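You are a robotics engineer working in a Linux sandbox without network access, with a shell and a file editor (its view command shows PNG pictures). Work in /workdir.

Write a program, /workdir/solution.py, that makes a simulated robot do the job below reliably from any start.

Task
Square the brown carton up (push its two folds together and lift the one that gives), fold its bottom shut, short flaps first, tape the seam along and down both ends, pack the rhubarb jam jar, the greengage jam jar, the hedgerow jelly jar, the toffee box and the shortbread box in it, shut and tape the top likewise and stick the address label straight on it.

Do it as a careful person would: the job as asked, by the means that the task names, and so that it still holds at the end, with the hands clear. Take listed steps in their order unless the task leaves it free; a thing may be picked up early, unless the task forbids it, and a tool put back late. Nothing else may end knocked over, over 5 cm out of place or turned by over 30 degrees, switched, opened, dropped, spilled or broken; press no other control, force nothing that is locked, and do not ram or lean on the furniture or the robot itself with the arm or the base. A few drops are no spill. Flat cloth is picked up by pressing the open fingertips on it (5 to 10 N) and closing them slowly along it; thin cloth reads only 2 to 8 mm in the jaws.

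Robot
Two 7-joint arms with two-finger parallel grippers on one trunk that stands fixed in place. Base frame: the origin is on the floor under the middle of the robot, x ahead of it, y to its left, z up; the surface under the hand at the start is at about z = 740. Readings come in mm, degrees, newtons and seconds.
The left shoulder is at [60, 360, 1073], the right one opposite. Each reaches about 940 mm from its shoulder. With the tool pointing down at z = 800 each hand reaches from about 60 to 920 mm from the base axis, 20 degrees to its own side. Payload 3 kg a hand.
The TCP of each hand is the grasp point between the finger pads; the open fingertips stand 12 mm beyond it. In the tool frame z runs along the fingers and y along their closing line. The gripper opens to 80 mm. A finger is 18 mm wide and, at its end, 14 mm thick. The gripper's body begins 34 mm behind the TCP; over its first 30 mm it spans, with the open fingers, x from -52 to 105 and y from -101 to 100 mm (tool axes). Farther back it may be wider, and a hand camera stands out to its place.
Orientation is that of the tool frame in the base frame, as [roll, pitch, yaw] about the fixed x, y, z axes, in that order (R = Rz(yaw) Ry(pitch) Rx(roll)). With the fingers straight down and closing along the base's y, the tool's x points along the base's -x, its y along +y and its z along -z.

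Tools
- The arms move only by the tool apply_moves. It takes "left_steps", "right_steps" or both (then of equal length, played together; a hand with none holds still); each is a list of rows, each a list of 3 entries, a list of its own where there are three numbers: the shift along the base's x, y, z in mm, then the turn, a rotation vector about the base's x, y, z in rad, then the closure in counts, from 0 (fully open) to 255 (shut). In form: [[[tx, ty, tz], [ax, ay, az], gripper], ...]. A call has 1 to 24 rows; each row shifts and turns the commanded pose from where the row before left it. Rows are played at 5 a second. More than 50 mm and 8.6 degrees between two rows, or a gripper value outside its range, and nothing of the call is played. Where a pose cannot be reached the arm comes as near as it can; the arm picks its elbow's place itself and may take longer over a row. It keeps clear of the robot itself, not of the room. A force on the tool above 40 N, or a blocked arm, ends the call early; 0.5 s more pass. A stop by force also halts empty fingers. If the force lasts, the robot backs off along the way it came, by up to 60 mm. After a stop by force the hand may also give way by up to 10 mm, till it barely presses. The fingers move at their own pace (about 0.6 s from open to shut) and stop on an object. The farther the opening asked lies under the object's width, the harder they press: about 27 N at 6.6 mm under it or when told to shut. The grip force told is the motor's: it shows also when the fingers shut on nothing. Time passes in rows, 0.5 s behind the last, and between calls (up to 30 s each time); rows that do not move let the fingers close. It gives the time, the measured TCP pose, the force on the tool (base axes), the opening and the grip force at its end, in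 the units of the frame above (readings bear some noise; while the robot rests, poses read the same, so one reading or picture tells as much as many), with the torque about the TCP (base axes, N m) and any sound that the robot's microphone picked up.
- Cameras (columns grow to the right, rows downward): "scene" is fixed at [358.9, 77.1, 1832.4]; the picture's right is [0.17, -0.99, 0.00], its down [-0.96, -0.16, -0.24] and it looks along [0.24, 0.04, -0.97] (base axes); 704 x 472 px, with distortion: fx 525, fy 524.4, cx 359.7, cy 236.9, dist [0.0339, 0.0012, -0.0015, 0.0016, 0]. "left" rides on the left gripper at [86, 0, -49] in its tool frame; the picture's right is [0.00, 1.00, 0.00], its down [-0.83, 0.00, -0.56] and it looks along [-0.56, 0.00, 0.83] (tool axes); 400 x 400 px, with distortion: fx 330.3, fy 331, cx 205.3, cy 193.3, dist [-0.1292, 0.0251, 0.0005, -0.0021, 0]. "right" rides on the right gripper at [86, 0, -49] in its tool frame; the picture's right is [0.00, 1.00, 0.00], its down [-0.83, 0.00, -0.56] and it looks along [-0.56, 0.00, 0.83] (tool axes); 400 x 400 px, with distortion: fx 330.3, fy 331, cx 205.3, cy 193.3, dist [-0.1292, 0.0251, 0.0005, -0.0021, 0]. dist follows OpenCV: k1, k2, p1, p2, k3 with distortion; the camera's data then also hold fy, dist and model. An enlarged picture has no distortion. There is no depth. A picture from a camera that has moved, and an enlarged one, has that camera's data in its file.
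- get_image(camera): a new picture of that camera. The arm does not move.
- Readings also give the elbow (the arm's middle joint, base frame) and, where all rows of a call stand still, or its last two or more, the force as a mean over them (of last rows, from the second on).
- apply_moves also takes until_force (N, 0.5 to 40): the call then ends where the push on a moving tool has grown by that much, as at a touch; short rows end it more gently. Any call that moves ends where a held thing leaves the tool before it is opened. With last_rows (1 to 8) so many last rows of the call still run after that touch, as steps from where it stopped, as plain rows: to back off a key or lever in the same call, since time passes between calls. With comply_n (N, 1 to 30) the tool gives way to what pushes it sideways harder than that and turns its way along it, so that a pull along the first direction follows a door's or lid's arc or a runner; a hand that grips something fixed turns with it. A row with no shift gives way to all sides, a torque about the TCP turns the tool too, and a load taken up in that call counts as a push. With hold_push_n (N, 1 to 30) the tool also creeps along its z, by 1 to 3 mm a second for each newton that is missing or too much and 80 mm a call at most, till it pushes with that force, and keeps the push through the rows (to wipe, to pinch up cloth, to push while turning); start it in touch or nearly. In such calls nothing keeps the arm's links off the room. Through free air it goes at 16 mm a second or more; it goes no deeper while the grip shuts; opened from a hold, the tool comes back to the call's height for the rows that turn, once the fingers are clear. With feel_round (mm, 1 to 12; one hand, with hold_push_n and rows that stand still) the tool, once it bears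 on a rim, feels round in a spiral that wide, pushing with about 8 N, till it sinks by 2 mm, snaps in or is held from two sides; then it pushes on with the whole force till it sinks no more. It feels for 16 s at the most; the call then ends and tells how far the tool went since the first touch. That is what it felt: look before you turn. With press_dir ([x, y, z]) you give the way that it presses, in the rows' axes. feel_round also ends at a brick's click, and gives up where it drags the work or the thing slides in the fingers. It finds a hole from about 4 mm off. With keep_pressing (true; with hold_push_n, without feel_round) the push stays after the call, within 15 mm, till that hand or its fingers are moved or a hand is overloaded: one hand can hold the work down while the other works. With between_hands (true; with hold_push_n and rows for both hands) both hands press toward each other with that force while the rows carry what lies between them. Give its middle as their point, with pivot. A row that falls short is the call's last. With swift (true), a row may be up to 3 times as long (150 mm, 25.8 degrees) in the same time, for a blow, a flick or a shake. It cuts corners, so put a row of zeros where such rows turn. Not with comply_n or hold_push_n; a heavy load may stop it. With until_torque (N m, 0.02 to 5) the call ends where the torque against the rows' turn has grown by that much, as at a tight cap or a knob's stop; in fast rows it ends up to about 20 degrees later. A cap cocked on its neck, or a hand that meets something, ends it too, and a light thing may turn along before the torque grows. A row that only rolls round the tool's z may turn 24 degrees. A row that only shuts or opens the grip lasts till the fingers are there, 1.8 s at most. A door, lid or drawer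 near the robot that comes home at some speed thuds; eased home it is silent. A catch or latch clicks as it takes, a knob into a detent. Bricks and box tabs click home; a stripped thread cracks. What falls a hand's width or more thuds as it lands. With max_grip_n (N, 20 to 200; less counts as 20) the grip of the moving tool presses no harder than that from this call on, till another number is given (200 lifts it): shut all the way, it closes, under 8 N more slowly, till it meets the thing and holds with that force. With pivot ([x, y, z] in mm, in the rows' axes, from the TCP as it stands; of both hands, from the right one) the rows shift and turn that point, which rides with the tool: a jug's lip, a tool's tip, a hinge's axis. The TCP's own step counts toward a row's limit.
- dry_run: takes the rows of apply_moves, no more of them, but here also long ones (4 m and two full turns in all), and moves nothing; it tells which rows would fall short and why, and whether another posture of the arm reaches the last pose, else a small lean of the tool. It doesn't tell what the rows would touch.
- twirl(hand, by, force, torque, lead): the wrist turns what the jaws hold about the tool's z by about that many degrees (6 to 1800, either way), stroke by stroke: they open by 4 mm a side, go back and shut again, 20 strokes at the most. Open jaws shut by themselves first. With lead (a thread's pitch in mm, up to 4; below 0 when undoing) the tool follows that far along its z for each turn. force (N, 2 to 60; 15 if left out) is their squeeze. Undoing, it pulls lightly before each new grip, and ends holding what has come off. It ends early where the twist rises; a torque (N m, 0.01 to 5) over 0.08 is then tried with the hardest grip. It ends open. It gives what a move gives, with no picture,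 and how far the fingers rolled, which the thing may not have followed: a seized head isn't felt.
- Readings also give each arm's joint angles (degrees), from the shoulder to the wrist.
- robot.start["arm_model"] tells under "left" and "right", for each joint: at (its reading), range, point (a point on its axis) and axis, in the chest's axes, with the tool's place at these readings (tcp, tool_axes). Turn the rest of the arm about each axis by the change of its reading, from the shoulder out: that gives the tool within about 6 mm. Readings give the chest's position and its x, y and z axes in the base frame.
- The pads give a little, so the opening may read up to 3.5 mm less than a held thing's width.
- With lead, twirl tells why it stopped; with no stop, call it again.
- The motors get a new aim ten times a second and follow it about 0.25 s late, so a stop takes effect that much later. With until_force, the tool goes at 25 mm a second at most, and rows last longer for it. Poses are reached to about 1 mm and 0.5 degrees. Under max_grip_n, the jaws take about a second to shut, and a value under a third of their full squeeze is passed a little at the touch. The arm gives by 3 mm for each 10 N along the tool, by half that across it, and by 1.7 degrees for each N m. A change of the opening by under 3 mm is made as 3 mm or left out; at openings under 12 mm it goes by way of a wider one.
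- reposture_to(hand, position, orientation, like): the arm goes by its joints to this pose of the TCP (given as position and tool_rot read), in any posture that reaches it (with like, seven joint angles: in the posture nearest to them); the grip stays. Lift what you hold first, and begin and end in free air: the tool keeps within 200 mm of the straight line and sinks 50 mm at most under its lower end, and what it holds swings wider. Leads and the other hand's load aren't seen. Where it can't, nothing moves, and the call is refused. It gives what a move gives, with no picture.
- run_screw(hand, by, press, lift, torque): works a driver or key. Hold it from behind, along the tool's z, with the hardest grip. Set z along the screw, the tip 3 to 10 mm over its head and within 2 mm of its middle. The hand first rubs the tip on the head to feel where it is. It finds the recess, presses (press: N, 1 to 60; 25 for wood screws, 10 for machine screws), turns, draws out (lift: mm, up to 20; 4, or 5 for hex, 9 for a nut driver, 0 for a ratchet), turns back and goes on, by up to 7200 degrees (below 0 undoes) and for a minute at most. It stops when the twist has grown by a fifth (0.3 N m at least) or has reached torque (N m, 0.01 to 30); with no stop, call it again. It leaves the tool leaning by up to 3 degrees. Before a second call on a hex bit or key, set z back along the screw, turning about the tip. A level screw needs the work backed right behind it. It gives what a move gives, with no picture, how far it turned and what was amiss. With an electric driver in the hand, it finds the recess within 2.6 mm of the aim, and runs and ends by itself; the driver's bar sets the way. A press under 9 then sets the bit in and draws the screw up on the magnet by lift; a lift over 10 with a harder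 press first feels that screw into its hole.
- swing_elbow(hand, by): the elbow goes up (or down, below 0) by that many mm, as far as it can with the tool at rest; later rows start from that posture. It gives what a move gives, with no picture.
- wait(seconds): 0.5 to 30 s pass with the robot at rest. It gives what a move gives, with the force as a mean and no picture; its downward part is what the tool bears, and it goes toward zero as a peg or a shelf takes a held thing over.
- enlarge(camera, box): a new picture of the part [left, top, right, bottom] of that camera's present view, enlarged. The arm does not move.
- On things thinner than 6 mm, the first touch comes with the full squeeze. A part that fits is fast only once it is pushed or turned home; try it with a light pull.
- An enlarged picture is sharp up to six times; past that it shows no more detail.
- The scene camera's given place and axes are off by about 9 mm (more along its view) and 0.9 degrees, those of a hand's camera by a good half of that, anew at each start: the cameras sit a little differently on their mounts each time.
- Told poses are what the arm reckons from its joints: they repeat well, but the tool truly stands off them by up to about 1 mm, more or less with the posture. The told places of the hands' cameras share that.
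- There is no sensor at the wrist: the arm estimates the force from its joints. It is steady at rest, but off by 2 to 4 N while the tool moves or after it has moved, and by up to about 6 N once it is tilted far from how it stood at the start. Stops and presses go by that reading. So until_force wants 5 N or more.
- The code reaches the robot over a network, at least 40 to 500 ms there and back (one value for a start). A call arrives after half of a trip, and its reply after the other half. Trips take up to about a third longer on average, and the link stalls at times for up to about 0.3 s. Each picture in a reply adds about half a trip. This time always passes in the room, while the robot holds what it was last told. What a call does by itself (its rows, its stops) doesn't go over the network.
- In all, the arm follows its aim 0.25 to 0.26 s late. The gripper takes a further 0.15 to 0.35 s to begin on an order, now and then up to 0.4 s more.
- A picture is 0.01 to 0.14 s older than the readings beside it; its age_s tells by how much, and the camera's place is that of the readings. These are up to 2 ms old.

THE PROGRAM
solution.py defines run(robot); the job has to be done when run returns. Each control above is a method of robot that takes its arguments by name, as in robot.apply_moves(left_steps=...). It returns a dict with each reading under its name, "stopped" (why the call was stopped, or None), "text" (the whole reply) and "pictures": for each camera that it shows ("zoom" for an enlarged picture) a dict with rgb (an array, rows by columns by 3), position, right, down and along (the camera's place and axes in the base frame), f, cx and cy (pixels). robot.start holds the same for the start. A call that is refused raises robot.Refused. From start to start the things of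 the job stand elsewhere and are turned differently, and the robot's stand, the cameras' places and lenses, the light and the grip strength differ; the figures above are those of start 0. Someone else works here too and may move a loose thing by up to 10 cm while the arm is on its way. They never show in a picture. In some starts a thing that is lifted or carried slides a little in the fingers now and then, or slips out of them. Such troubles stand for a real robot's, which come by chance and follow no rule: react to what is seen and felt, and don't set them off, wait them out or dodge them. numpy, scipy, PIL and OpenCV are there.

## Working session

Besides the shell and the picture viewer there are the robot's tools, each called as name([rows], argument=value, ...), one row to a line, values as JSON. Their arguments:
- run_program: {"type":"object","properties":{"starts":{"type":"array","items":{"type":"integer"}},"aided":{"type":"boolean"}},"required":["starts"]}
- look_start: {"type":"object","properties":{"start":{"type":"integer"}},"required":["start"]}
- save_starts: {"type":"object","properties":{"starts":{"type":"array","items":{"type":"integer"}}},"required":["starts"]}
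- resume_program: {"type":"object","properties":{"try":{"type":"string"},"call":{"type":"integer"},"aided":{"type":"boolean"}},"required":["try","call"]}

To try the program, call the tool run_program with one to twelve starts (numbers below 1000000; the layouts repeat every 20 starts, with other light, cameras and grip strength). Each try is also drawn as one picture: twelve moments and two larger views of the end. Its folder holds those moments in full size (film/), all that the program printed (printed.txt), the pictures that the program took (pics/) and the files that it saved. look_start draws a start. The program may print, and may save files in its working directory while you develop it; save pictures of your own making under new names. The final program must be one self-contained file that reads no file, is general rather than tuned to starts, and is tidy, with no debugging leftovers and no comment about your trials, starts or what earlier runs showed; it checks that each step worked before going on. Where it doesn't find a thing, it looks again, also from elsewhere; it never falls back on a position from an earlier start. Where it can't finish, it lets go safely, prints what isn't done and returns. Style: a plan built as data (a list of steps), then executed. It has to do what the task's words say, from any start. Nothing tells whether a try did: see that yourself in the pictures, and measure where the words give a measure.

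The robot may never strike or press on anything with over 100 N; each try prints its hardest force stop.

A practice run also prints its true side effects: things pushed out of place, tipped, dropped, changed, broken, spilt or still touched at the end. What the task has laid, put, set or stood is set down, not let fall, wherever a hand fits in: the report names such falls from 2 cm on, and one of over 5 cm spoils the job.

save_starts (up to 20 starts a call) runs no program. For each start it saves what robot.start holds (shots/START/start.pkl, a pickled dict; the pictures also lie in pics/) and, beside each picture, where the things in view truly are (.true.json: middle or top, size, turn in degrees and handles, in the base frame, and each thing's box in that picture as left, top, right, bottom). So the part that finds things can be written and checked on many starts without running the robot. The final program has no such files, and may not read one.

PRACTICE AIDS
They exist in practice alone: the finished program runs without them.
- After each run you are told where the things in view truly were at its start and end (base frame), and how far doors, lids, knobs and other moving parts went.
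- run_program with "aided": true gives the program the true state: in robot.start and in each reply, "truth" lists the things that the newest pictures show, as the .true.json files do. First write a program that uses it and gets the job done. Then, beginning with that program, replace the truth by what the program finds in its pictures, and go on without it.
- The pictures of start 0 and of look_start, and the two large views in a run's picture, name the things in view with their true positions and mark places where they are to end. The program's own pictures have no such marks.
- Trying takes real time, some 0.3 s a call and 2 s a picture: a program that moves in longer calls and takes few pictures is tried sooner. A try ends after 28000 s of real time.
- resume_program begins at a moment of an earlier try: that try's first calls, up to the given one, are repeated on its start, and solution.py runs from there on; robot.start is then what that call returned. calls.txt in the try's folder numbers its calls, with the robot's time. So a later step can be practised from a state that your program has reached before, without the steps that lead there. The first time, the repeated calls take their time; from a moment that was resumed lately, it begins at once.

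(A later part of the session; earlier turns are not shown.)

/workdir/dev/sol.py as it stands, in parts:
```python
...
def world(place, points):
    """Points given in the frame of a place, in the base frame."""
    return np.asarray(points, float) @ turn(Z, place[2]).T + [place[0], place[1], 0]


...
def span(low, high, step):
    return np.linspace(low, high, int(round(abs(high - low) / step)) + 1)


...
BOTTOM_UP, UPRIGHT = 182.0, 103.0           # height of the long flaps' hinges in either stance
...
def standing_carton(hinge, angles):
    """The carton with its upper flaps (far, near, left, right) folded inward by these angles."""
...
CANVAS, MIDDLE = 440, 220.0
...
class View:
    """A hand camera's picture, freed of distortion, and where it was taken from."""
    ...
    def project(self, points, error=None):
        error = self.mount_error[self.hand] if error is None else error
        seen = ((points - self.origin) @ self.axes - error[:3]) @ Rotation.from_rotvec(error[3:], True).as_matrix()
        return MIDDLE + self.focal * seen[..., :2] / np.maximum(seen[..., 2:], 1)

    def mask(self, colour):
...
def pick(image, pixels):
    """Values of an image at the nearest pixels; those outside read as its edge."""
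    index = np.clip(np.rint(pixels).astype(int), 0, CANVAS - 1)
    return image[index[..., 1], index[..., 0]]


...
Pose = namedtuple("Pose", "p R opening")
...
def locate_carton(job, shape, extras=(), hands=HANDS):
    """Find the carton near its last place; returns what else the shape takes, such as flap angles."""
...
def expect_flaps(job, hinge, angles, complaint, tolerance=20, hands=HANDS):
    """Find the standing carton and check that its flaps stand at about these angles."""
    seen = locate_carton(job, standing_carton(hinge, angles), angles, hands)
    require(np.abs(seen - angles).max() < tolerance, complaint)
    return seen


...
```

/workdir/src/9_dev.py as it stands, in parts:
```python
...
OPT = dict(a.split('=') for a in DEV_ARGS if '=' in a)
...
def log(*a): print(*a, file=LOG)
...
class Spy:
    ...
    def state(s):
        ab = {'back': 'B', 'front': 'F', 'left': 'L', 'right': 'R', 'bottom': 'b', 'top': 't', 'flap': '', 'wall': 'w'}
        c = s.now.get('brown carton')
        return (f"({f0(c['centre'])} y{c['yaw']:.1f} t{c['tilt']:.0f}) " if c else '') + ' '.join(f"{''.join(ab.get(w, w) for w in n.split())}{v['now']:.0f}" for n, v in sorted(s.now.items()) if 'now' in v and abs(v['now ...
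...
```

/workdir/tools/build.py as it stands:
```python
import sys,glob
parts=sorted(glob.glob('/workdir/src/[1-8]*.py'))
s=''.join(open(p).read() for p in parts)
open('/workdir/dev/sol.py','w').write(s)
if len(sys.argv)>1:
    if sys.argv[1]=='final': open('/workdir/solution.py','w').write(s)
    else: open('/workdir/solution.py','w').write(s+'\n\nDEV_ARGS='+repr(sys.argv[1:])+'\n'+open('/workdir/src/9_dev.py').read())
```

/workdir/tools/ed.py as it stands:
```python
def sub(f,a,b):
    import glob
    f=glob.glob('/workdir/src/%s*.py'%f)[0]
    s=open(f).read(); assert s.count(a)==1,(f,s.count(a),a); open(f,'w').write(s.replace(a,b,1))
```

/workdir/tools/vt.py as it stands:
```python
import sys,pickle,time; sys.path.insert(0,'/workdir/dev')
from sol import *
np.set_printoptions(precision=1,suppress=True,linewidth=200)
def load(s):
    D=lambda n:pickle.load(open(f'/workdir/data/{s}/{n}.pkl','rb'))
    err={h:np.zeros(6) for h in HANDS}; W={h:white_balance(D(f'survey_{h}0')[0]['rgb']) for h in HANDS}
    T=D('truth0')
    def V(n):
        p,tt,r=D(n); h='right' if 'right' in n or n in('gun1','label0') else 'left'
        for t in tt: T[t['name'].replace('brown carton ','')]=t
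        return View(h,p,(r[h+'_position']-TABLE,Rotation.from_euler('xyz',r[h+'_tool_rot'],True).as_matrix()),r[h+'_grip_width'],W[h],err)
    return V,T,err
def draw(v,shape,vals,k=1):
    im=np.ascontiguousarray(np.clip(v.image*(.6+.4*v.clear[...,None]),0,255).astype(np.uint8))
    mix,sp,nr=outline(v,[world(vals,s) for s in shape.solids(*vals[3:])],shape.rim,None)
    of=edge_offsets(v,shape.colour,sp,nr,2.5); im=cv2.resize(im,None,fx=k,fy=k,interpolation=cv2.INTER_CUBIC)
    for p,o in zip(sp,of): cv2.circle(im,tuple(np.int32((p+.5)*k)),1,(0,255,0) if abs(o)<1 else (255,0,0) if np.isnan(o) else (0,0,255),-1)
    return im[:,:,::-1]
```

run_program(starts=[3], aided=true)

```text
start 3: the program ran to its end; ended at 305 s after 143 calls; force stops 0; side effects: none; picture: runs/053_start3/film.png
truly, at the start (base frame, mm): brown carton middle [604.0, 57.0, 742.0], turned -76.0 degrees; rhubarb jam jar middle [482.0, 299.0, 771.0], turned -50.0 degrees; brown carton inside top [560.0, 46.0, 823.0], turned -76.0 degrees; greengage jam jar middle [597.0, 236.0, 771.0], turned 162.0 degrees; hedgerow jelly jar middle [454.0, 211.0, 771.0], turned 11.0 degrees; toffee box middle [644.0, 324.0, 770.0], turned 15.0 degrees; shortbread box middle [739.0, 379.0, 767.0], turned -131.0 degrees; address label middle [685.0, -470.0, 815.0], turned -90.0 degrees; brown carton back bottom flap middle [554.0, -120.0, 751.0], turned to 0.0 degrees (shut 90.0, open 0.0); brown carton back wall middle [642.0, -98.0, 751.0], turned to 178.0 degrees (shut 90.0, open 0.0); brown carton left top flap middle [680.0, 112.0, 748.0], turned to 0.0 degrees (shut 90.0, open 0.0); brown carton left wall middle [595.0, 91.0, 748.0], turned to 2.0 degrees (shut 90.0,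 open 0.0); red tape gun middle [615.0, -311.0, 769.0], turned -1.0 degrees; brown carton front bottom flap middle [515.0, 35.0, 742.0], turned to 0.0 degrees (shut 90.0, open 0.0); brown carton left bottom flap middle [510.0, 70.0, 748.0], turned to 0.0 degrees (shut 90.0, open 0.0); brown carton front top flap middle [692.0, 79.0, 742.0], turned to 0.0 degrees (shut 90.0, open 0.0)
truly, at the end (base frame, mm): brown carton middle [492.0, 20.0, 871.0], turned -88.0 degrees; rhubarb jam jar middle [434.0, 362.0, 771.0], turned -50.0 degrees; brown carton inside top [574.0, 23.0, 916.0], turned -88.0 degrees; greengage jam jar middle [718.0, 291.0, 771.0], turned 162.0 degrees; hedgerow jelly jar middle [500.0, 381.0, 771.0], turned 57.0 degrees; toffee box middle [646.0, 388.0, 770.0], turned -1.0 degrees; shortbread box middle [739.0, 379.0, 767.0], turned -131.0 degrees; address label middle [685.0, -470.0, 815.0], turned -90.0 degrees; brown carton front bottom flap middle [493.0, 20.0, 963.0], turned to 0.1 degrees (shut 90.0, open 0.0); brown carton left bottom flap middle [571.0, 99.0, 921.0], turned to 86.7 degrees (shut 90.0, open 0.0); brown carton right bottom flap middle [578.0, -54.0, 921.0], turned to 86.5 degrees (shut 90.0, open 0.0); brown carton left wall middle [570.0, 139.0, 871.0], turned to 89.5 degrees (shut 90.0, open 0.0); brown carton right wall middle [579.0, -94.0, 871.0], turned to 89.5 degrees (shut 90.0, open 0.0); brown carton back bottom flap middle [656.0, 25.0, 963.0], turned to 0.0 degrees (shut 90.0, open 0.0); brown carton back wall middle [656.0, 25.0, 871.0], turned to 90.5 degrees (shut 90.0, open 0.0); brown carton left top flap middle [570.0, 139.0, 784.0], turned to -0.0 degrees (shut 90.0, open 0.0)
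truly, parts that move: brown carton back bottom flap turns from 90 (shut) to 0 (open) degrees: 0 at the start, 0 to 0 on the way, 0 at the end; brown carton back wall turns from 90 (shut) to 0 (open) degrees: 178 at the start, 50.3 to 178 on the way, 90.5 at the end; brown carton left top flap turns from 90 (shut) to 0 (open) degrees: 0 at the start, 0 to 0 on the way, -0 at the end; brown carton left wall turns from 90 (shut) to 0 (open) degrees: 2 at the start, 2 to 129.7 on the way, 89.5 at the end; brown carton front bottom flap turns from 90 (shut) to 0 (open) degrees: 0 at the start, 0 to 0.1 on the way, 0.1 at the end; brown carton left bottom flap turns from 90 (shut) to 0 (open) degrees: 0 at the start, 0 to 142.7 on the way, 86.7 at the end; brown carton front top flap turns from 90 (shut) to 0 (open) degrees: 0 at the start, 0 to 0.2 on the way, 0.2 at the end; brown carton back top flap turns from 90 (shut) to 0 (open) degrees: 0 at the start, 0 to 0 on the way, 0 at the end
fold the short bottom flaps: the short bottom flaps do not stay folded
FAILED 8 fold the short bottom flaps 143
```

```bash
cd /workdir; cat > tools/lg.sh <<'E'
#!/bin/bash
# lg.sh RUN FROMSTEP [TOSTEP] [width]
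awk -v a="$2" -v b="${3:-99}" '/^== /{on=($2>=a && $2<=b)} on' /workdir/runs/$1*/log.txt | sed -E 's/ q[-0-9,]+//g; s/ appl//' | cut -c1-${4:-190}
E
chmod +x tools/lg.sh; tools/lg.sh 053 5
```

```text
== 5 slide the carton to the work spot @79 t=130
80 locate_carton:695 |l 499,381,159 F0,-0,-1 w68 |r 450,-400,380 F0,1,1 w80 (604,57,742 y-76.0 t0)   
81 locate_carton:698 repo |l 522,196,318 F1,-1,-1 w68 (604,57,742 y-76.0 t0) Bw178  
82 locate_carton:699 |l 522,196,318 F1,-1,-0 w80 (604,57,742 y-76.0 t0)   
84 locate_carton:698 repo |r 522,-239,318 F-1,1,0 w80 (604,57,742 y-76.0 t0) Bw178  
85 locate_carton:699 |r 522,-240,318 F-1,0,-0 w80 (604,57,742 y-76.0 t0) Bw178  
   fit card [623.8 -22.   14. ] -> [623.1 -21.5  13.9] [96 83]
   fit card [623.8 -22.   14. ] -> [623.1 -21.5  13.9] [96 83]
87 slide_carton:924 |r 623,-22,52 F-0,1,0 w80 (604,57,742 y-76.0 t0) Bw178  
88 slide_carton:925 |r 622,-22,26 F-2,0,0 w80 (604,57,742 y-76.0 t0) Bw178  
89 slide_carton:926 |r 623,-22,25 F-6,-2,12 w80 (604,57,742 y-76.0 t0) Bw178  
90 slide_carton:929 |r 576,32,25 F4,-2,12 w80 (574,110,742 y-88.0 t0) Bw178  
91 locate_carton:695 |l 522,196,318 F2,-1,-1 w80 |r 572,32,115 F-1,-1,0 w80 (573,110,742 y-88.0 t0) Bw178  
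92 locate_carton:698 repo |l 522,196,318 F2,-2,-0 w80 (573,110,742 y-88.0 t0) Bw178  
93 locate_carton:699 |l 522,196,318 F2,-2,-0 w80 (573,110,742 y-88.0 t0) Bw178  
95 locate_carton:698 repo |r 521,-240,318 F-2,1,1 w80 (573,110,742 y-88.0 t0)   
96 locate_carton:699 |r 521,-240,318 F-2,1,1 w80 (573,110,742 y-88.0 t0)   
   fit card [623.1 -21.5  13.9] -> [576.8  29.3   2.2] [85 78]
   fit card [583.1  26.5   3.9] -> [576.8  29.3   2.2] [85 77]
   est [576.8  29.3   2.2] goods {'shor': [3.0, 0.0], 'toff': [-1.0, 1.0], 'hedg': [0.0, 1.0], 'gree': [1.0, 1.0], 'rhub': [2.0, 1.0]}
== 6 square the carton up @97 t=152
98 square_up:964 |l 569,245,113 F2,-1,1 w55 |r 583,-140,119 F-2,1,1 w80 (573,110,742 y-88.0 t0) Bw178  
99 square_up:965 |l 569,241,13 F1,0,2 w55 |r 583,-136,23 F-1,0,1 w80 (573,110,742 y-88.0 t0) Bw178  
100 square_up:966 |l 570,232,12 F-1,31,2 w55 |r 586,-127,22 F-1,-29,2 w80 (574,109,742 y-87.0 t0) Bw178  
101 square_up:976 |l 568,238,15 F1,-1,-2 w55 |r 580,-35,162 F-1,-2,0 w80 (573,110,746 y-88.0 t2) Bw112 Lw68 Rw68  
102 square_up:976 |l 569,240,16 F2,-1,-1 w55 |r 578,19,177 F-1,-3,1 w80 (574,110,747 y-88.0 t2) Bw91 Lw89 Rw89  
103 square_up:978 |l 569,160,15 F1,1,2 w55 |r 578,-60,177 F-1,-0,0 w80 (574,27,742 y-88.0 t0) Bw92 Lw88 Rw88  
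104 square_up:979 |r 579,-58,171 F0,-2,6 w80 (575,28,742 y-88.0 t0) Bw92 Lw88 Rw88  
105 square_up:980 |l 563,299,271 F2,-1,-1 w55 (574,28,742 y-88.0 t0) Bw92 Rw88  
106 overbend:952 |r 573,58,142 F2,-1,1 w80 (574,33,742 y-88.0 t0) Bw50 Lw130 Rw130  
107 overbend:953 wait (574,33,742 y-88.0 t0) Bw50 Lw130 Rw130  
108 overbend:954 |r 578,-72,191 F-1,-1,-1 w80 (574,33,742 y-88.0 t0) Bw100 Lw80 Rw80  
109 locate_carton:695 |l 563,299,276 F1,-1,-1 w55 |r 578,-72,277 F0,-1,-1 w80 (574,33,742 y-88.0 t0) Bw100 Lw80 Rw80  
110 locate_carton:698 repo |l 472,237,395 F2,0,0 w55 (574,33,742 y-88.0 t0) Bw100 Lw80 Rw80  
111 locate_carton:699 |l 473,237,395 F2,0,0 w80 (574,33,742 y-88.0 t0) Bw100 Lw80 Rw80  
113 locate_carton:698 repo |r 472,-199,395 F-2,-0,1 w80 (574,33,742 y-88.0 t0) Bw100 Lw80 Rw80  
114 locate_carton:699 |r 472,-199,395 F-2,-0,1 w80 (574,33,742 y-88.0 t0) Bw100 Lw80 Rw80  
   fit card [574.1  19.3   2.2  85. ] -> [573.9  31.6   2.2  81.1] [71 81]
   fit card [566.1  35.3   2.2  85. ] -> [573.9  31.6   2.2  81.1] [71 80]
   est [574.2  22.8   2.2] goods {'shor': [3.0, 0.0], 'toff': [-1.0, 1.0], 'hedg': [0.0, 1.0], 'gree': [1.0, 1.0], 'rhub': [2.0, 1.0]}
== 7 stand it bottom up @115 t=225
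116 turn_over:1012 |l 567,221,319 F1,0,1 w50 |r 582,-175,320 F-1,2,2 w50 (574,33,742 y-88.0 t0) Bw100 Lw80 Rw80  
117 turn_over:1014 |l 569,170,140 F3,-3,2 w50 |r 581,-124,140 F-2,3,0 w50 (574,33,742 y-88.0 t0) Bw98 Lw82 Rw82  
118 turn_over:1015 |l 570,154,120 F2,7,2 w49 |r 581,-109,121 F-2,-10,1 w50 (575,35,742 y-88.0 t0) Bw96 Lw84 Rw84  
119 turn_over:1016 |l 570,155,135 F3,6,-1 w49 |r 581,-109,135 F-2,-6,1 w50 (575,35,756 y-88.0 t0) Bw96 Lw84 Rw84  
120 turn_over:1017 |l 605,155,146 F3,6,4 w50 |r 616,-106,145 F-2,-6,-0 w50 (493,20,885 y-88.0 t89) Bw90 Lw90 Rw90  
121 turn_over:1018 |l 606,155,131 F3,6,6 w50 |r 616,-106,130 F-2,-8,-0 w50 (494,20,872 y-88.0 t90) Bw90 Lw90 Rw90  
122 turn_over:1019 |l 603,170,130 F3,-5,1 w50 |r 616,-121,131 F-4,4,1 w50 (492,20,871 y-87.0 t90) Bw91 Lw89 Rw89  
123 turn_over:1020 |l 602,195,300 F3,-3,0 w50 |r 617,-147,300 F-3,3,0 w50 (492,20,871 y-87.0 t90) Bw91 Lw89 Rw89  
124 turn_over:1021 |l 567,220,320 F2,0,0 w80 |r 583,-175,320 F-2,1,-1 w80 (492,20,871 y-87.0 t90) Bw91 Lw89 Rw89  
125 locate_carton:695 |l 566,220,373 F1,-0,1 w80 |r 583,-175,372 F-0,1,0 w80 (492,20,871 y-87.0 t90) Bw91 Lw89 Rw89  
126 locate_carton:698 repo |l 472,241,443 F3,-0,0 w80 (492,20,871 y-87.0 t90) Bw91 Lw89 Rw89  
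127 locate_carton:699 |l 472,241,443 F3,-0,0 w80 (492,20,871 y-87.0 t90) Bw91 Lw89 Rw89  
129 locate_carton:698 repo |r 473,-195,443 F-1,0,0 w80 (492,20,871 y-87.0 t90) Bw91 Lw89 Rw89  
130 locate_carton:699 |r 473,-195,442 F-0,-0,0 w80 (492,20,871 y-87.0 t90) Bw91 Lw89 Rw89  
   fit card [574.2  22.8  92.2   0.    0.    0.    0. ] -> [575.4  21.8  92.8   0.8   1.4  -0.7   1.1] [62 81]
   fit card [582.2  22.8  92.2   0.    0.    0.    0. ] -> [575.4  21.8  92.8   0.8   1.4  -0.7   1.1] [62 80]
   est [575.4  21.8  92.8] goods {'shor': [3.0, 0.0], 'toff': [-1.0, 1.0], 'hedg': [0.0, 1.0], 'gree': [1.0, 1.0], 'rhub': [2.0, 1.0]}
== 8 fold the short bottom flaps @131 t=254
132 fold_short_bottom_flaps:1063 |l 597,210,296 F1,-0,1 w80 |r 615,-163,296 F-1,1,-0 w80 (492,20,871 y-87.0 t90) Bw91 Lw89 Rw89  
133 fold_short_bottom_flaps:1064 |l 600,148,184 F1,1,8 w80 |r 612,-101,184 F-2,1,5 w80 (493,20,871 y-88.0 t90) Bw91 Lb90 Lw89 Rb89 Rw89  
134 fold_short_bottom_flaps:1064 |l 600,156,153 F1,-3,6 w80 |r 612,-110,154 F-2,1,5 w80 (493,20,871 y-88.0 t90) Bw91 Lb142 Lw89 Rb142 Rw89  
135 fold_short_bottom_flaps:1065 wait (493,20,871 y-88.0 t90) Bw91 Lb143 Lw89 Rb142 Rw89  
136 fold_short_bottom_flaps:1066 |l 599,159,213 F-0,-2,-0 w80 |r 611,-113,212 F-2,1,-0 w80 (492,20,871 y-88.0 t90) Bw90 Lb87 Lw90 Rb86 Rw90  
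137 locate_carton:695 |l 599,160,372 F1,-1,-0 w80 |r 612,-113,372 F1,-0,1 w80 (492,20,871 y-88.0 t90) Bw90 Lb87 Lw90 Rb86 Rw90  
138 locate_carton:698 repo |l 473,240,443 F2,-0,0 w80 (492,20,871 y-88.0 t90) Bw90 Lb87 Lw90 Rb86 Rw90  
139 locate_carton:699 |l 474,239,443 F2,-1,0 w80 (492,20,871 y-88.0 t90) Bw90 Lb87 Lw90 Rb86 Rw90  
141 locate_carton:698 repo |r 474,-196,443 F-1,0,1 w80 (492,20,871 y-88.0 t90) Bw90 Lb87 Lw90 Rb86 Rw90  
142 locate_carton:699 |r 474,-196,443 F-1,1,1 w80 (492,20,871 y-88.0 t90) Bw90 Lb87 Lw90 Rb86 Rw90  
   fit card [575.4  21.8  92.8  85.   85.    0.    0. ] -> [575.7  21.9  92.5 132.2 123.5  -1.1   1.3] [57 76]
   fit card [575.4  21.8  92.8  85.   85.    0.    0. ] -> [575.7  21.9  92.5 132.2 123.5  -1.1   1.3] [57 76]
   est [575.7  21.9  92.5] goods {'shor': [3.0, 0.0], 'toff': [-1.0, 1.0], 'hedg': [0.0, 1.0], 'gree': [1.0, 1.0], 'rhub': [2.0, 1.0]}
```

```bash
cd /workdir; python3 - <<'E'
import sys; sys.path.insert(0,'tools')
from ed import sub
sub('30','''def outline(view, solids, lowest, error):
    """Points on the outline of the solids, as mixes of two corners, with outward image normals."""
    cover = np.zeros((CANVAS, CANVAS), np.uint8)
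    corners, first, found = np.vstack(solids), 0, []
    pixels = view.project(corners, error)
    for solid in solids:
        own = np.clip(pixels[first:first + len(solid)], -3000, 3000)
        hull = cv2.convexHull(np.float32(own), returnPoints=False).ravel()
        cv2.fillConvexPoly(cover, np.int32(np.rint(own[hull] * 16)), 1, shift=4)
''','''def silhouette(view, solids, error=None):
    cover = np.zeros((CANVAS, CANVAS), np.uint8)
    for solid in solids:
        pixels = np.clip(view.project(solid, error), -3000, 3000)
        cv2.fillConvexPoly(cover, cv2.convexHull(np.int32(np.rint(pixels * 16))), 1, shift=4)
    return cover


def coverage(views, colour, solids):
    """The pixels of the colour that the solids cover, less the other pixels that they cover."""
    return sum((silhouette(view, solids) * view.clear * (2 * view.mask(colour) - 1)).sum() for view in views)


def outline(view, solids, lowest, error):
    """Points on the outline of the solids, as mixes of two corners, with outward image normals."""
    corners, first, found = np.vstack(solids), 0, []
    for solid in solids:
        own = np.clip(view.project(solid, error), -3000, 3000)
        hull = cv2.convexHull(np.float32(own), returnPoints=False).ravel()
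''')
sub('30','keep = (pick(cover, spots + 2.5 * normals) == 0)','keep = (pick(silhouette(view, solids, error), spots + 2.5 * normals) == 0)')
sub('60','''    seen = locate_carton(job, standing_carton(hinge, angles), angles, hands)
    require(np.abs(seen - angles).max() < tolerance, complaint)
    return seen
''','''    shape = standing_carton(hinge, angles)
    locate_carton(job, shape, angles, hands)

    def match(flap, change):
        solids = shape.solids(*(angles + change * np.eye(4)[flap]))
        return coverage(job.views, "card", [world(job.carton, solid) for solid in solids]) - 6 * abs(change)

    changes = [max(span(-120, 120, 5), key=lambda change: match(flap, change)) for flap in range(4)]
    require(np.abs(np.minimum(np.add(angles, changes), 90) - angles).max() <= tolerance, complaint)
''')
sub('9_','def run(robot):','''_req = require
def require(c, complaint):
    fr = sys._getframe(1)
    if fr.f_code.co_name == 'expect_flaps': log('   flaps', fr.f_locals['angles'], np.array(fr.f_locals['changes']))
    _req(c, complaint)
def run(robot):''')
E
python3 tools/build.py tries=1 from=053_start3:8
```

```text
(no output)
```

resume_program(try="053_start3", call=131, aided=true)

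```text
start 3: the program crashed; ended at 464 s after 69 calls; force stops 0; side effects: parcel gun is still touched; picture: runs/054_start3/film.png
truly, at the start (base frame, mm): brown carton middle [604.0, 57.0, 742.0], turned -76.0 degrees; rhubarb jam jar middle [482.0, 299.0, 771.0], turned -50.0 degrees; brown carton inside top [560.0, 46.0, 823.0], turned -76.0 degrees; greengage jam jar middle [597.0, 236.0, 771.0], turned 162.0 degrees; hedgerow jelly jar middle [454.0, 211.0, 771.0], turned 11.0 degrees; toffee box middle [644.0, 324.0, 770.0], turned 15.0 degrees; shortbread box middle [739.0, 379.0, 767.0], turned -131.0 degrees; address label middle [685.0, -470.0, 815.0], turned -90.0 degrees; brown carton back bottom flap middle [554.0, -120.0, 751.0], turned to 0.0 degrees (shut 90.0, open 0.0); brown carton back wall middle [642.0, -98.0, 751.0], turned to 178.0 degrees (shut 90.0, open 0.0); brown carton left top flap middle [680.0, 112.0, 748.0], turned to 0.0 degrees (shut 90.0, open 0.0); brown carton left wall middle [595.0, 91.0, 748.0], turned to 2.0 degrees (shut 90.0, open 0.0); red tape gun middle [615.0, -311.0, 769.0], turned -1.0 degrees; brown carton front bottom flap middle [515.0, 35.0, 742.0], turned to 0.0 degrees (shut 90.0, open 0.0); brown carton left bottom flap middle [510.0, 70.0, 748.0], turned to 0.0 degrees (shut 90.0, open 0.0); brown carton front top flap middle [692.0, 79.0, 742.0], turned to 0.0 degrees (shut 90.0, open 0.0)
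truly, at the end (base frame, mm): brown carton middle [549.0, 189.0, 871.0], turned -179.0 degrees; rhubarb jam jar middle [434.0, 362.0, 771.0], turned -50.0 degrees; brown carton inside top [550.0, 107.0, 916.0], turned -179.0 degrees; greengage jam jar middle [718.0, 291.0, 771.0], turned 162.0 degrees; hedgerow jelly jar middle [500.0, 381.0, 771.0], turned 57.0 degrees; toffee box middle [646.0, 388.0, 770.0], turned -1.0 degrees; shortbread box middle [739.0, 379.0, 767.0], turned -131.0 degrees; address label middle [685.0, -470.0, 815.0], turned -90.0 degrees; red tape gun middle [302.0, 108.0, 1150.0], turned -1.0 degrees; brown carton front bottom flap middle [550.0, 148.0, 922.0], turned to 90.3 degrees (shut 90.0, open 0.0); brown carton left bottom flap middle [624.0, 110.0, 918.0], turned to 90.0 degrees (shut 90.0, open 0.0); brown carton right bottom flap middle [472.0, 104.0, 918.0], turned to 90.0 degrees (shut 90.0, open 0.0); brown carton right wall middle [431.0, 105.0, 871.0], turned to 88.1 degrees (shut 90.0, open 0.0); brown carton back bottom flap middle [546.0, 66.0, 922.0], turned to 90.2 degrees (shut 90.0, open 0.0); brown carton front top flap middle [549.0, 188.0, 780.0], turned to 1.0 degrees (shut 90.0, open 0.0); brown carton left wall middle [665.0, 109.0, 871.0], turned to 88.1 degrees (shut 90.0, open 0.0)
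truly, parts that move: brown carton back bottom flap turns from 90 (shut) to 0 (open) degrees: 0 at the start, -0.1 to 90.3 on the way, 90.2 at the end; brown carton back wall turns from 90 (shut) to 0 (open) degrees: 178 at the start, 50.3 to 178 on the way, 91.9 at the end; brown carton left top flap turns from 90 (shut) to 0 (open) degrees: 0 at the start, 0 to 0 on the way, -0 at the end; brown carton left wall turns from 90 (shut) to 0 (open) degrees: 2 at the start, 2 to 129.7 on the way, 88.1 at the end; brown carton front bottom flap turns from 90 (shut) to 0 (open) degrees: 0 at the start, 0 to 90.3 on the way, 90.3 at the end; brown carton left bottom flap turns from 90 (shut) to 0 (open) degrees: 0 at the start, 0 to 142.7 on the way, 90 at the end; brown carton front top flap turns from 90 (shut) to 0 (open) degrees: 0 at the start, 0 to 1.5 on the way, 1 at the end; brown carton back top flap turns from 90 (shut) to 0 (open) degrees: 0 at the start, -0.2 to 0.5 on the way, 0.5 at the end
tape the bottom: the carton does not look as it should
Traceback (most recent call last):
  File "solution.py", line 1530, in run
    pickle.dump((spy.n, state, dict(aim={h: tuple(p) for h, p in job.arms.aim.items()}, gains=job.arms.gains, mount_error=job.arms.mount_error)), open(f'state{i}.pkl', 'wb'))
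    ~~~~~~~~~~~^^^^^^^^^^^^^^^^^^^^^^^^^^^^^^^^^^^^^^^^^^^^^^^^^^^^^^^^^^^^^^^^^^^^^^^^^^^^^^^^^^^^^^^^^^^^^^^^^^^^^^^^^^^^^^^^^^^^^^^^^^^^^^^^^^^^^^^^^^^^^^^^^^^^^^^^^^^^^^^
_pickle.PicklingError: Can't pickle <class '<run_path>.Pose'>: import of module '<run_path>' failed
```

```bash
cd /workdir; tools/lg.sh 054 8 | grep -v locate_carton | sed -E 's/ [BLR]w(8[5-9]|9[0-5])//g'
```

```text
== 8 fold the short bottom flaps @131 t=254
132 fold_short_bottom_flaps:1079 |l 597,210,296 F2,-1,-0 w80 |r 615,-163,296 F-0,-0,1 w80 (492,20,871 y-87.0 t90)  
133 fold_short_bottom_flaps:1080 |l 600,147,184 F1,1,8 w80 |r 613,-101,183 F-2,-1,7 w80 (493,20,871 y-88.0 t90) Lb90 Rb91  
134 fold_short_bottom_flaps:1080 |l 600,156,153 F1,-4,5 w80 |r 613,-109,153 F-1,1,5 w80 (493,20,871 y-88.0 t90) Lb142 Rb141  
135 fold_short_bottom_flaps:1081 wait (493,20,871 y-88.0 t90) Lb143 Rb142  
136 fold_short_bottom_flaps:1082 |l 599,160,213 F1,-1,-1 w80 |r 613,-114,212 F-2,0,-0 w80 (492,19,871 y-88.0 t90) Lb87 Rb86  
   fit card [575.4  21.8  92.8  85.   85.    0.    0. ] -> [574.9  22.   92.4 136.5  99.1  -1.1   1.1] [57 76]
   fit card [575.4  21.8  92.8  85.   85.    0.    0. ] -> [574.9  22.   92.4 136.5  99.1  -1.1   1.1] [57 76]
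   flaps (85, 85, 0, 0) [0. 0. 0. 5.]
   est [574.9  22.   92.4] goods {'shor': [3.0, 0.0], 'toff': [-1.0, 1.0], 'hedg': [0.0, 1.0], 'gree': [1.0, 1.0], 'rhub': [2.0, 1.0]}
== 9 swing the seam into line @143 t=305
144 swing_carton:1090 |l 657,25,308 F1,-1,2 w40 |r 450,-399,360 F-2,-0,1 w80 (492,19,871 y-88.0 t90) Lb87 Rb86  
145 swing_carton:1091 |l 657,25,248 F0,-2,1 w40 (492,19,871 y-88.0 t90) Lb87 Rb86  
146 swing_carton:1092 |l 657,25,248 F0,-2,1 w3 (493,25,872 y-88.0 t90) Lb87 Rb86  
147 swing_carton:1094 |l 547,25,248 F3,-2,1 w3 (542,189,872 y-176.0 t90) Lb87 Rb86  
148 swing_carton:1094 |l 540,28,248 F2,-1,1 w3 (546,192,871 y-180.0 t90) Lb87 Rb86  
149 swing_carton:1095 |l 540,28,248 F2,-1,1 w40 (546,192,871 y-180.0 t90) Lb87 Rb86  
   fit card [540. 110.   0.  85.  85.   0.   0.] -> [542.7 107.9  -0.3  90.5  17.8   0.2  -0.1] [83 60]
   fit card [548. 110.   0.  85.  85.   0.   0.] -> [542.8 108.   -0.4  92.3 141.1   0.2  -0.1] [82 61]
   flaps (85, 85, 0, 0) [0. 0. 0. 0.]
   est [542.8 108.   -0.4] goods {'shor': [3.0, 0.0], 'toff': [-1.0, 1.0], 'hedg': [0.0, 1.0], 'gree': [1.0, 1.0], 'rhub': [2.0, 1.0]}
== 10 fold the long bottom flaps @156 t=327
157 fold_long_bottom_flaps:1118 |l 543,225,314 F1,-2,1 w80 |r 543,-10,313 F-2,-0,2 w80 (546,192,871 y-180.0 t90) Lb87 Rb86  
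158 fold_long_bottom_flaps:1119 |l 544,139,203 F2,3,6 w80 |r 544,76,203 F-2,-5,6 w80 (547,189,871 y180.0 t90) Bb84 Fb84 Lb90 Rb90  
159 fold_long_bottom_flaps:1120 wait (547,189,871 y180.0 t90) Bb85 Fb84 Lb90 Rb90  
160 fold_long_bottom_flaps:1121 |l 543,171,247 F2,-4,-1 w80 |r 543,43,246 F-2,0,0 w80 (546,189,871 y180.0 t90) Bb50 Fb50 Lb89 Rb89  
161 fold_long_bottom_flaps:1122 |l 543,201,316 F1,-2,-1 w80 |r 543,-17,315 F-3,0,1 w80 (546,189,871 y180.0 t90) Bb50 Fb50 Lb89 Rb89  
162 fold_long_bottom_flaps:1123 |l 458,107,260 F1,0,1 w50 |r 541,-193,330 F-0,0,-0 w80 (546,189,871 y180.0 t90) Bb50 Fb50 Lb89 Rb89  
163 fold_long_bottom_flaps:1126 |l 459,107,196 F-0,-0,14 w49 (546,189,871 y180.0 t90) Bb90 Fb90 Lb90 Rb90  
   est [542.8 108.   -0.4] goods {'shor': [3.0, 0.0], 'toff': [-1.0, 1.0], 'hedg': [0.0, 1.0], 'gree': [1.0, 1.0], 'rhub': [2.0, 1.0]}
== 11 tape the bottom @163 t=376
164 tape_seam:1258 |l 459,107,196 F-0,-0,14 w49 (546,189,871 y180.0 t90) Bb90 Fb90 Lb90 Rb90  
   fit card [542.8 108.   -0.4  90.   90.   90.   90. ] -> [543.4 105.9  -0.4 -15.7 179.2 126.4  74.2] [45 48]
   fit card [542.8 108.   -0.4  90.   90.   90.   90. ] -> [543.4 105.9  -0.4 -15.7 179.2 126.4  74.2] [45 48]
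   fit card [542.8 108.   -0.4  90.   90.   90.   90. ] -> [542.2 106.2  -0.6 131.7 176.3  89.8  96. ] [54 61 32]
   fit card [542.8 108.   -0.4  90.   90.   90.   90. ] -> [542.2 106.2  -0.6 131.7 176.3  89.8  96. ] [54 61 32]
175 tape_seam:1258 |l 459,107,196 F0,-0,14 w49 (546,189,871 y180.0 t90) Bb90 Fb90 Lb90 Rb90  
176 take_gun:1222 |r 581,-327,179 F0,1,1 w80 (546,189,871 y180.0 t90) Bb90 Fb90 Lb90 Rb90  
   fit red [ 603. -315.   -6.] -> [ 613.5 -315.9   -1.3] [72]
178 take_gun:1228 |r 576,-330,75 F-1,1,2 w80 (546,189,871 y180.0 t90) Bb90 Fb90 Lb90 Rb90  
179 take_gun:1229 |r 576,-331,30 F-0,-1,0 w80 (546,189,871 y180.0 t90) Bb90 Fb90 Lb90 Rb90  
180 take_gun:1230 |r 576,-330,29 F0,-1,2 w22 <red  -39,16,0 t0> (546,189,871 y180.0 t90) Bb90 Fb90 Lb90 Rb90  
181 carry_gun:1245 |r 618,-240,314 F-4,2,-5 w22 <red  -38,18,-0 t90> (546,189,871 y180.0 t90) Bb90 Fb90 Lb90 Rb90  
182 carry_gun:1245 |r 734,108,298 F-3,2,-3 w22 <red  -37,18,0 t90> (546,189,871 y180.0 t90) Bb90 Fb90 Lb90 Rb90  
183 bear_on:1280 |r 716,108,300 F3,2,-3 w22 <red  -38,18,0 t90> (546,189,871 y180.0 t90) Bb90 Fb90 Lb90 Rb90  
184 tape_seam:1295 |r 715,107,350 F2,3,-5 w22 <red  -37,18,0 t90> (545,189,872 y180.0 t90) Bb90 Fb90 Lb90 Rb90 ['heard: rip, rip'] 
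185 tape_seam:1296 |r 685,108,376 F-2,2,-2 w22 <red  -38,18,0 t90> (546,189,871 y180.0 t90) Bb90 Fb90 Lb90 Rb90  
186 bear_on:1280 |r 685,108,374 F-1,1,11 w22 <red  -37,18,-0 t90> (546,189,871 y180.0 t90) Bb90 Fb90 Lb90 Rb90 ['heard: rip'] 
187 bear_on:1280 |r 685,108,374 F-1,1,5 w22 <red  -37,18,-0 t90> (546,189,871 y180.0 t90) Bb90 Fb90 Lb90 Rb90  
188 tape_seam:1298 |r 617,108,374 F-2,2,7 w22 <red  -37,18,1 t90> (546,189,871 y180.0 t90) Bb90 Fb90 Lb90 Rb90 ['heard: rip, rip'] 
189 tape_seam:1302 |l 529,205,238 F2,-1,1 w80 (546,189,871 y180.0 t90) Bb90 Fb90 Lb90 Rb90  
190 tape_seam:1302 |l 542,180,202 F1,-3,1 w80 (546,189,871 y180.0 t90) Bb90 Fb90 Lb90 Rb90  
191 tape_seam:1305 |l 544,180,198 F2,-4,15 w80 (546,189,871 y180.0 t90) Bb90 Fb90 Lb90 Rb90  
192 tape_seam:1307 |r 437,109,361 F-2,2,15 w22 <red  -36,19,1 t90> (546,190,871 y180.0 t90) Bb90 Fb90 Lb90 Rb90 ['heard: rip, rip, rip'] 
193 tape_seam:1307 |r 290,108,303 F-4,2,1 w22 <red  -37,20,1 t90> (546,190,871 y180.0 t90) Bb90 Fb90 Lb90 Rb90 ['heard: rip, rip, rip'] 
194 tape_seam:1308 |r 247,108,253 F-7,2,-3 w22 <red  -38,19,1 t90> (546,190,871 y180.0 t90) Bb90 Fb90 Lb90 Rb90 ['heard: rip'] 
195 tape_seam:1308 |r 247,108,252 F-6,2,-4 w22 <red  -38,19,1 t90> (546,190,871 y180.0 t90) Bb90 Fb90 Lb90 Rb90  
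196 tape_seam:1310 |r 252,108,216 F-6,2,-3 w22 <red  -37,19,2 t90> (546,189,871 y180.0 t90) Bb90 Fb90 Lb90 Rb90 ['heard: rip'] 
197 tape_seam:1312 |r 322,108,284 F-4,2,-3 w22 <red  -37,20,1 t90> (549,189,871 y-179.0 t90) Bb90 Fb90 Lb90 Rb90 ['heard: snap'] 
198 tape_seam:1317 |r 280,108,280 F-3,2,-4 w22 <red  -38,19,1 t90> (549,189,871 y-179.0 t90) Bb90 Fb90 Lb90 Rb90  
199 tape_seam:1318 |r 262,108,423 F-3,2,-2 w22 <red  -38,19,1 t90> (549,189,871 y-179.0 t90) Bb90 Fb90 Lb90 Rb90  
200 tape_seam:1319 |l 544,367,344 F1,-2,0 w80 (549,189,871 y-179.0 t90) Bb90 Fb90 Lb90 Rb90  
   est [542.8 108.   -0.4] goods {'shor': [3.0, 0.0], 'toff': [-1.0, 1.0], 'hedg': [0.0, 1.0], 'gree': [1.0, 1.0], 'rhub': [2.0, 1.0]}
```

```bash
cd /workdir; cat > tools/rv.py <<'E'
import sys,glob; sys.path.insert(0,'/workdir/tools')
from vt import *
def rview(run,n):
    d=glob.glob(f'/workdir/runs/{run}*')[0]
    hand,pic,tool,gains,err,T,seen,step=pickle.load(open(f'{d}/views/{int(n):03d}.pkl','rb'))
    return View(hand,pic,tool,tool[2],gains,err),T
def show(ims,cols=3,name='out'):
    while len(ims)%cols: ims.append(ims[0]*0)
    cv2.imwrite(f'/workdir/view/{name}.png',np.vstack([np.hstack(ims[i:i+cols]) for i in range(0,len(ims),cols)]))
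def raw(v): return np.ascontiguousarray(np.clip(v.image,0,255).astype(np.uint8)[:,:,::-1])
if __name__=='__main__': show([raw(rview(sys.argv[1],n)[0]) for n in sys.argv[2:]],min(3,len(sys.argv)-2))
E
ls runs/054_start3/views; python3 - <<'E'
import sys; sys.path.insert(0,'tools')
from rv import *
vs=[rview('054',n)[0] for n in (168,171,174)]
show([draw(v,standing_carton(BOTTOM_UP,(90,90,90,90)),[543,107,-.4,90,90,90,90]) for v in vs])
E
```

```text
140.pkl
143.pkl
153.pkl
156.pkl
168.pkl
171.pkl
174.pkl
177.pkl
```

View /workdir/view/out.png

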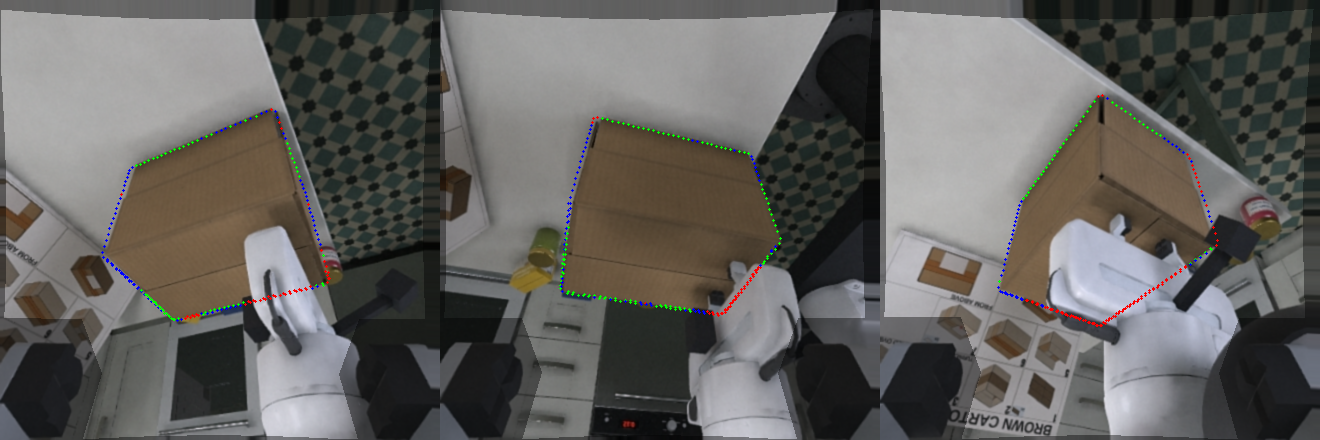

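```bash
cd /workdir; python3 - <<'E'
import sys; sys.path.insert(0,'tools')
from ed import sub
sub('30','''values, loss="cauchy", f_scale=scale, x_scale=spread, max_nfev=25).x''','''values, bounds=(prior - 3 * spread, prior + 3 * spread), x_scale=spread,
                               loss="cauchy", f_scale=scale, max_nfev=25).x''')
sub('50','if quality.mean() > 0.5:','if quality.mean() > 0.25 + 0.12 * len(hands):')
sub('70','''    if not attempt:
        expect_flaps(job, hinge, (90, 90, 90, 90), "the flaps are not shut", hands=["right"])
''','''    expect_flaps(job, hinge, (90, 90, 90, 90), "the flaps are not shut", hands=["right"])
''')
sub('9_','''        if isinstance(job.anchor, tuple) and not isinstance(job.anchor, Pose): job.anchor = Pose(*job.anchor)
''','''        state['taken'] = job.taken and (job.taken[0], tuple(job.taken[1]))
        job.anchor = job.anchor and Pose(*job.anchor); job.taken = job.taken and (job.taken[0], Pose(*job.taken[1]))
''')
sub('9_',"if step.tries <= 3 else step","if step.tries <= 3 else step._replace(tries=int(OPT.get('more', step.tries)))")
E
python3 tools/build.py tries=1 more=3 from=054_start3:11
```

```text
(no output)
```

resume_program(try="054_start3", call=163, aided=true)

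```text
start 3: the program ran to its end; ended at 989 s after 248 calls; force stops 0; side effects: none; picture: runs/055_start3/film.png
truly, at the start (base frame, mm): brown carton middle [604.0, 57.0, 742.0], turned -76.0 degrees; rhubarb jam jar middle [482.0, 299.0, 771.0], turned -50.0 degrees; brown carton inside top [560.0, 46.0, 823.0], turned -76.0 degrees; greengage jam jar middle [597.0, 236.0, 771.0], turned 162.0 degrees; hedgerow jelly jar middle [454.0, 211.0, 771.0], turned 11.0 degrees; toffee box middle [644.0, 324.0, 770.0], turned 15.0 degrees; shortbread box middle [739.0, 379.0, 767.0], turned -131.0 degrees; address label middle [685.0, -470.0, 815.0], turned -90.0 degrees; brown carton back bottom flap middle [554.0, -120.0, 751.0], turned to 0.0 degrees (shut 90.0, open 0.0); brown carton back wall middle [642.0, -98.0, 751.0], turned to 178.0 degrees (shut 90.0, open 0.0); brown carton left top flap middle [680.0, 112.0, 748.0], turned to 0.0 degrees (shut 90.0, open 0.0); brown carton left wall middle [595.0, 91.0, 748.0], turned to 2.0 degrees (shut 90.0, open 0.0); red tape gun middle [615.0, -311.0, 769.0], turned -1.0 degrees; brown carton front bottom flap middle [515.0, 35.0, 742.0], turned to 0.0 degrees (shut 90.0, open 0.0); brown carton left bottom flap middle [510.0, 70.0, 748.0], turned to 0.0 degrees (shut 90.0, open 0.0); brown carton front top flap middle [692.0, 79.0, 742.0], turned to 0.0 degrees (shut 90.0, open 0.0)
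truly, at the end (base frame, mm): brown carton middle [542.0, 180.0, 792.0], turned 2.0 degrees; address label middle [551.0, 62.0, 845.0], turned -88.0 degrees; brown carton left top flap middle [471.0, 98.0, 839.0], turned to 89.9 degrees (shut 90.0, open 0.0); brown carton back top flap middle [551.0, 57.0, 843.0], turned to 90.1 degrees (shut 90.0, open 0.0); brown carton front top flap middle [544.0, 140.0, 843.0], turned to 90.2 degrees (shut 90.0, open 0.0); brown carton left wall middle [431.0, 95.0, 792.0], turned to 88.0 degrees (shut 90.0, open 0.0); brown carton back wall middle [552.0, 17.0, 792.0], turned to 92.0 degrees (shut 90.0, open 0.0); brown carton right top flap middle [624.0, 99.0, 839.0], turned to 89.9 degrees (shut 90.0, open 0.0); brown carton right wall middle [664.0, 102.0, 792.0], turned to 88.0 degrees (shut 90.0, open 0.0); red tape gun middle [614.0, -311.0, 769.0], turned -2.0 degrees; carton leaflet middle [931.0, 85.0, 873.0], turned -87.0 degrees
truly, parts that move: brown carton back bottom flap turns from 90 (shut) to 0 (open) degrees: 0 at the start, -0.1 to 90.3 on the way, 90 at the end; brown carton back wall turns from 90 (shut) to 0 (open) degrees: 178 at the start, 90.3 to 178 on the way, 92 at the end; brown carton left top flap turns from 90 (shut) to 0 (open) degrees: 0 at the start, -25.2 to 107.3 on the way, 89.9 at the end; brown carton left wall turns from 90 (shut) to 0 (open) degrees: 2 at the start, 2 to 89.7 on the way, 88 at the end; brown carton front bottom flap turns from 90 (shut) to 0 (open) degrees: 0 at the start, 0 to 90.3 on the way, 90 at the end; brown carton left bottom flap turns from 90 (shut) to 0 (open) degrees: 0 at the start, 0 to 142.7 on the way, 89.7 at the end; brown carton front top flap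 turns from 90 (shut) to 0 (open) degrees: 0 at the start, -139.4 to 90.3 on the way, 90.2 at the end; brown carton right bottom flap turns from 90 (shut) to 0 (open) degrees: -0 at the start, -0 to 142.2 on the way, 89.7 at the end
pack the shortbread box: stopped in row 5 (left hand): the held thing left the tool; the commanded pose is now the measured one
stick the label on: the right hand fell short of its aim
FAILED 26 stick the label on 411
```

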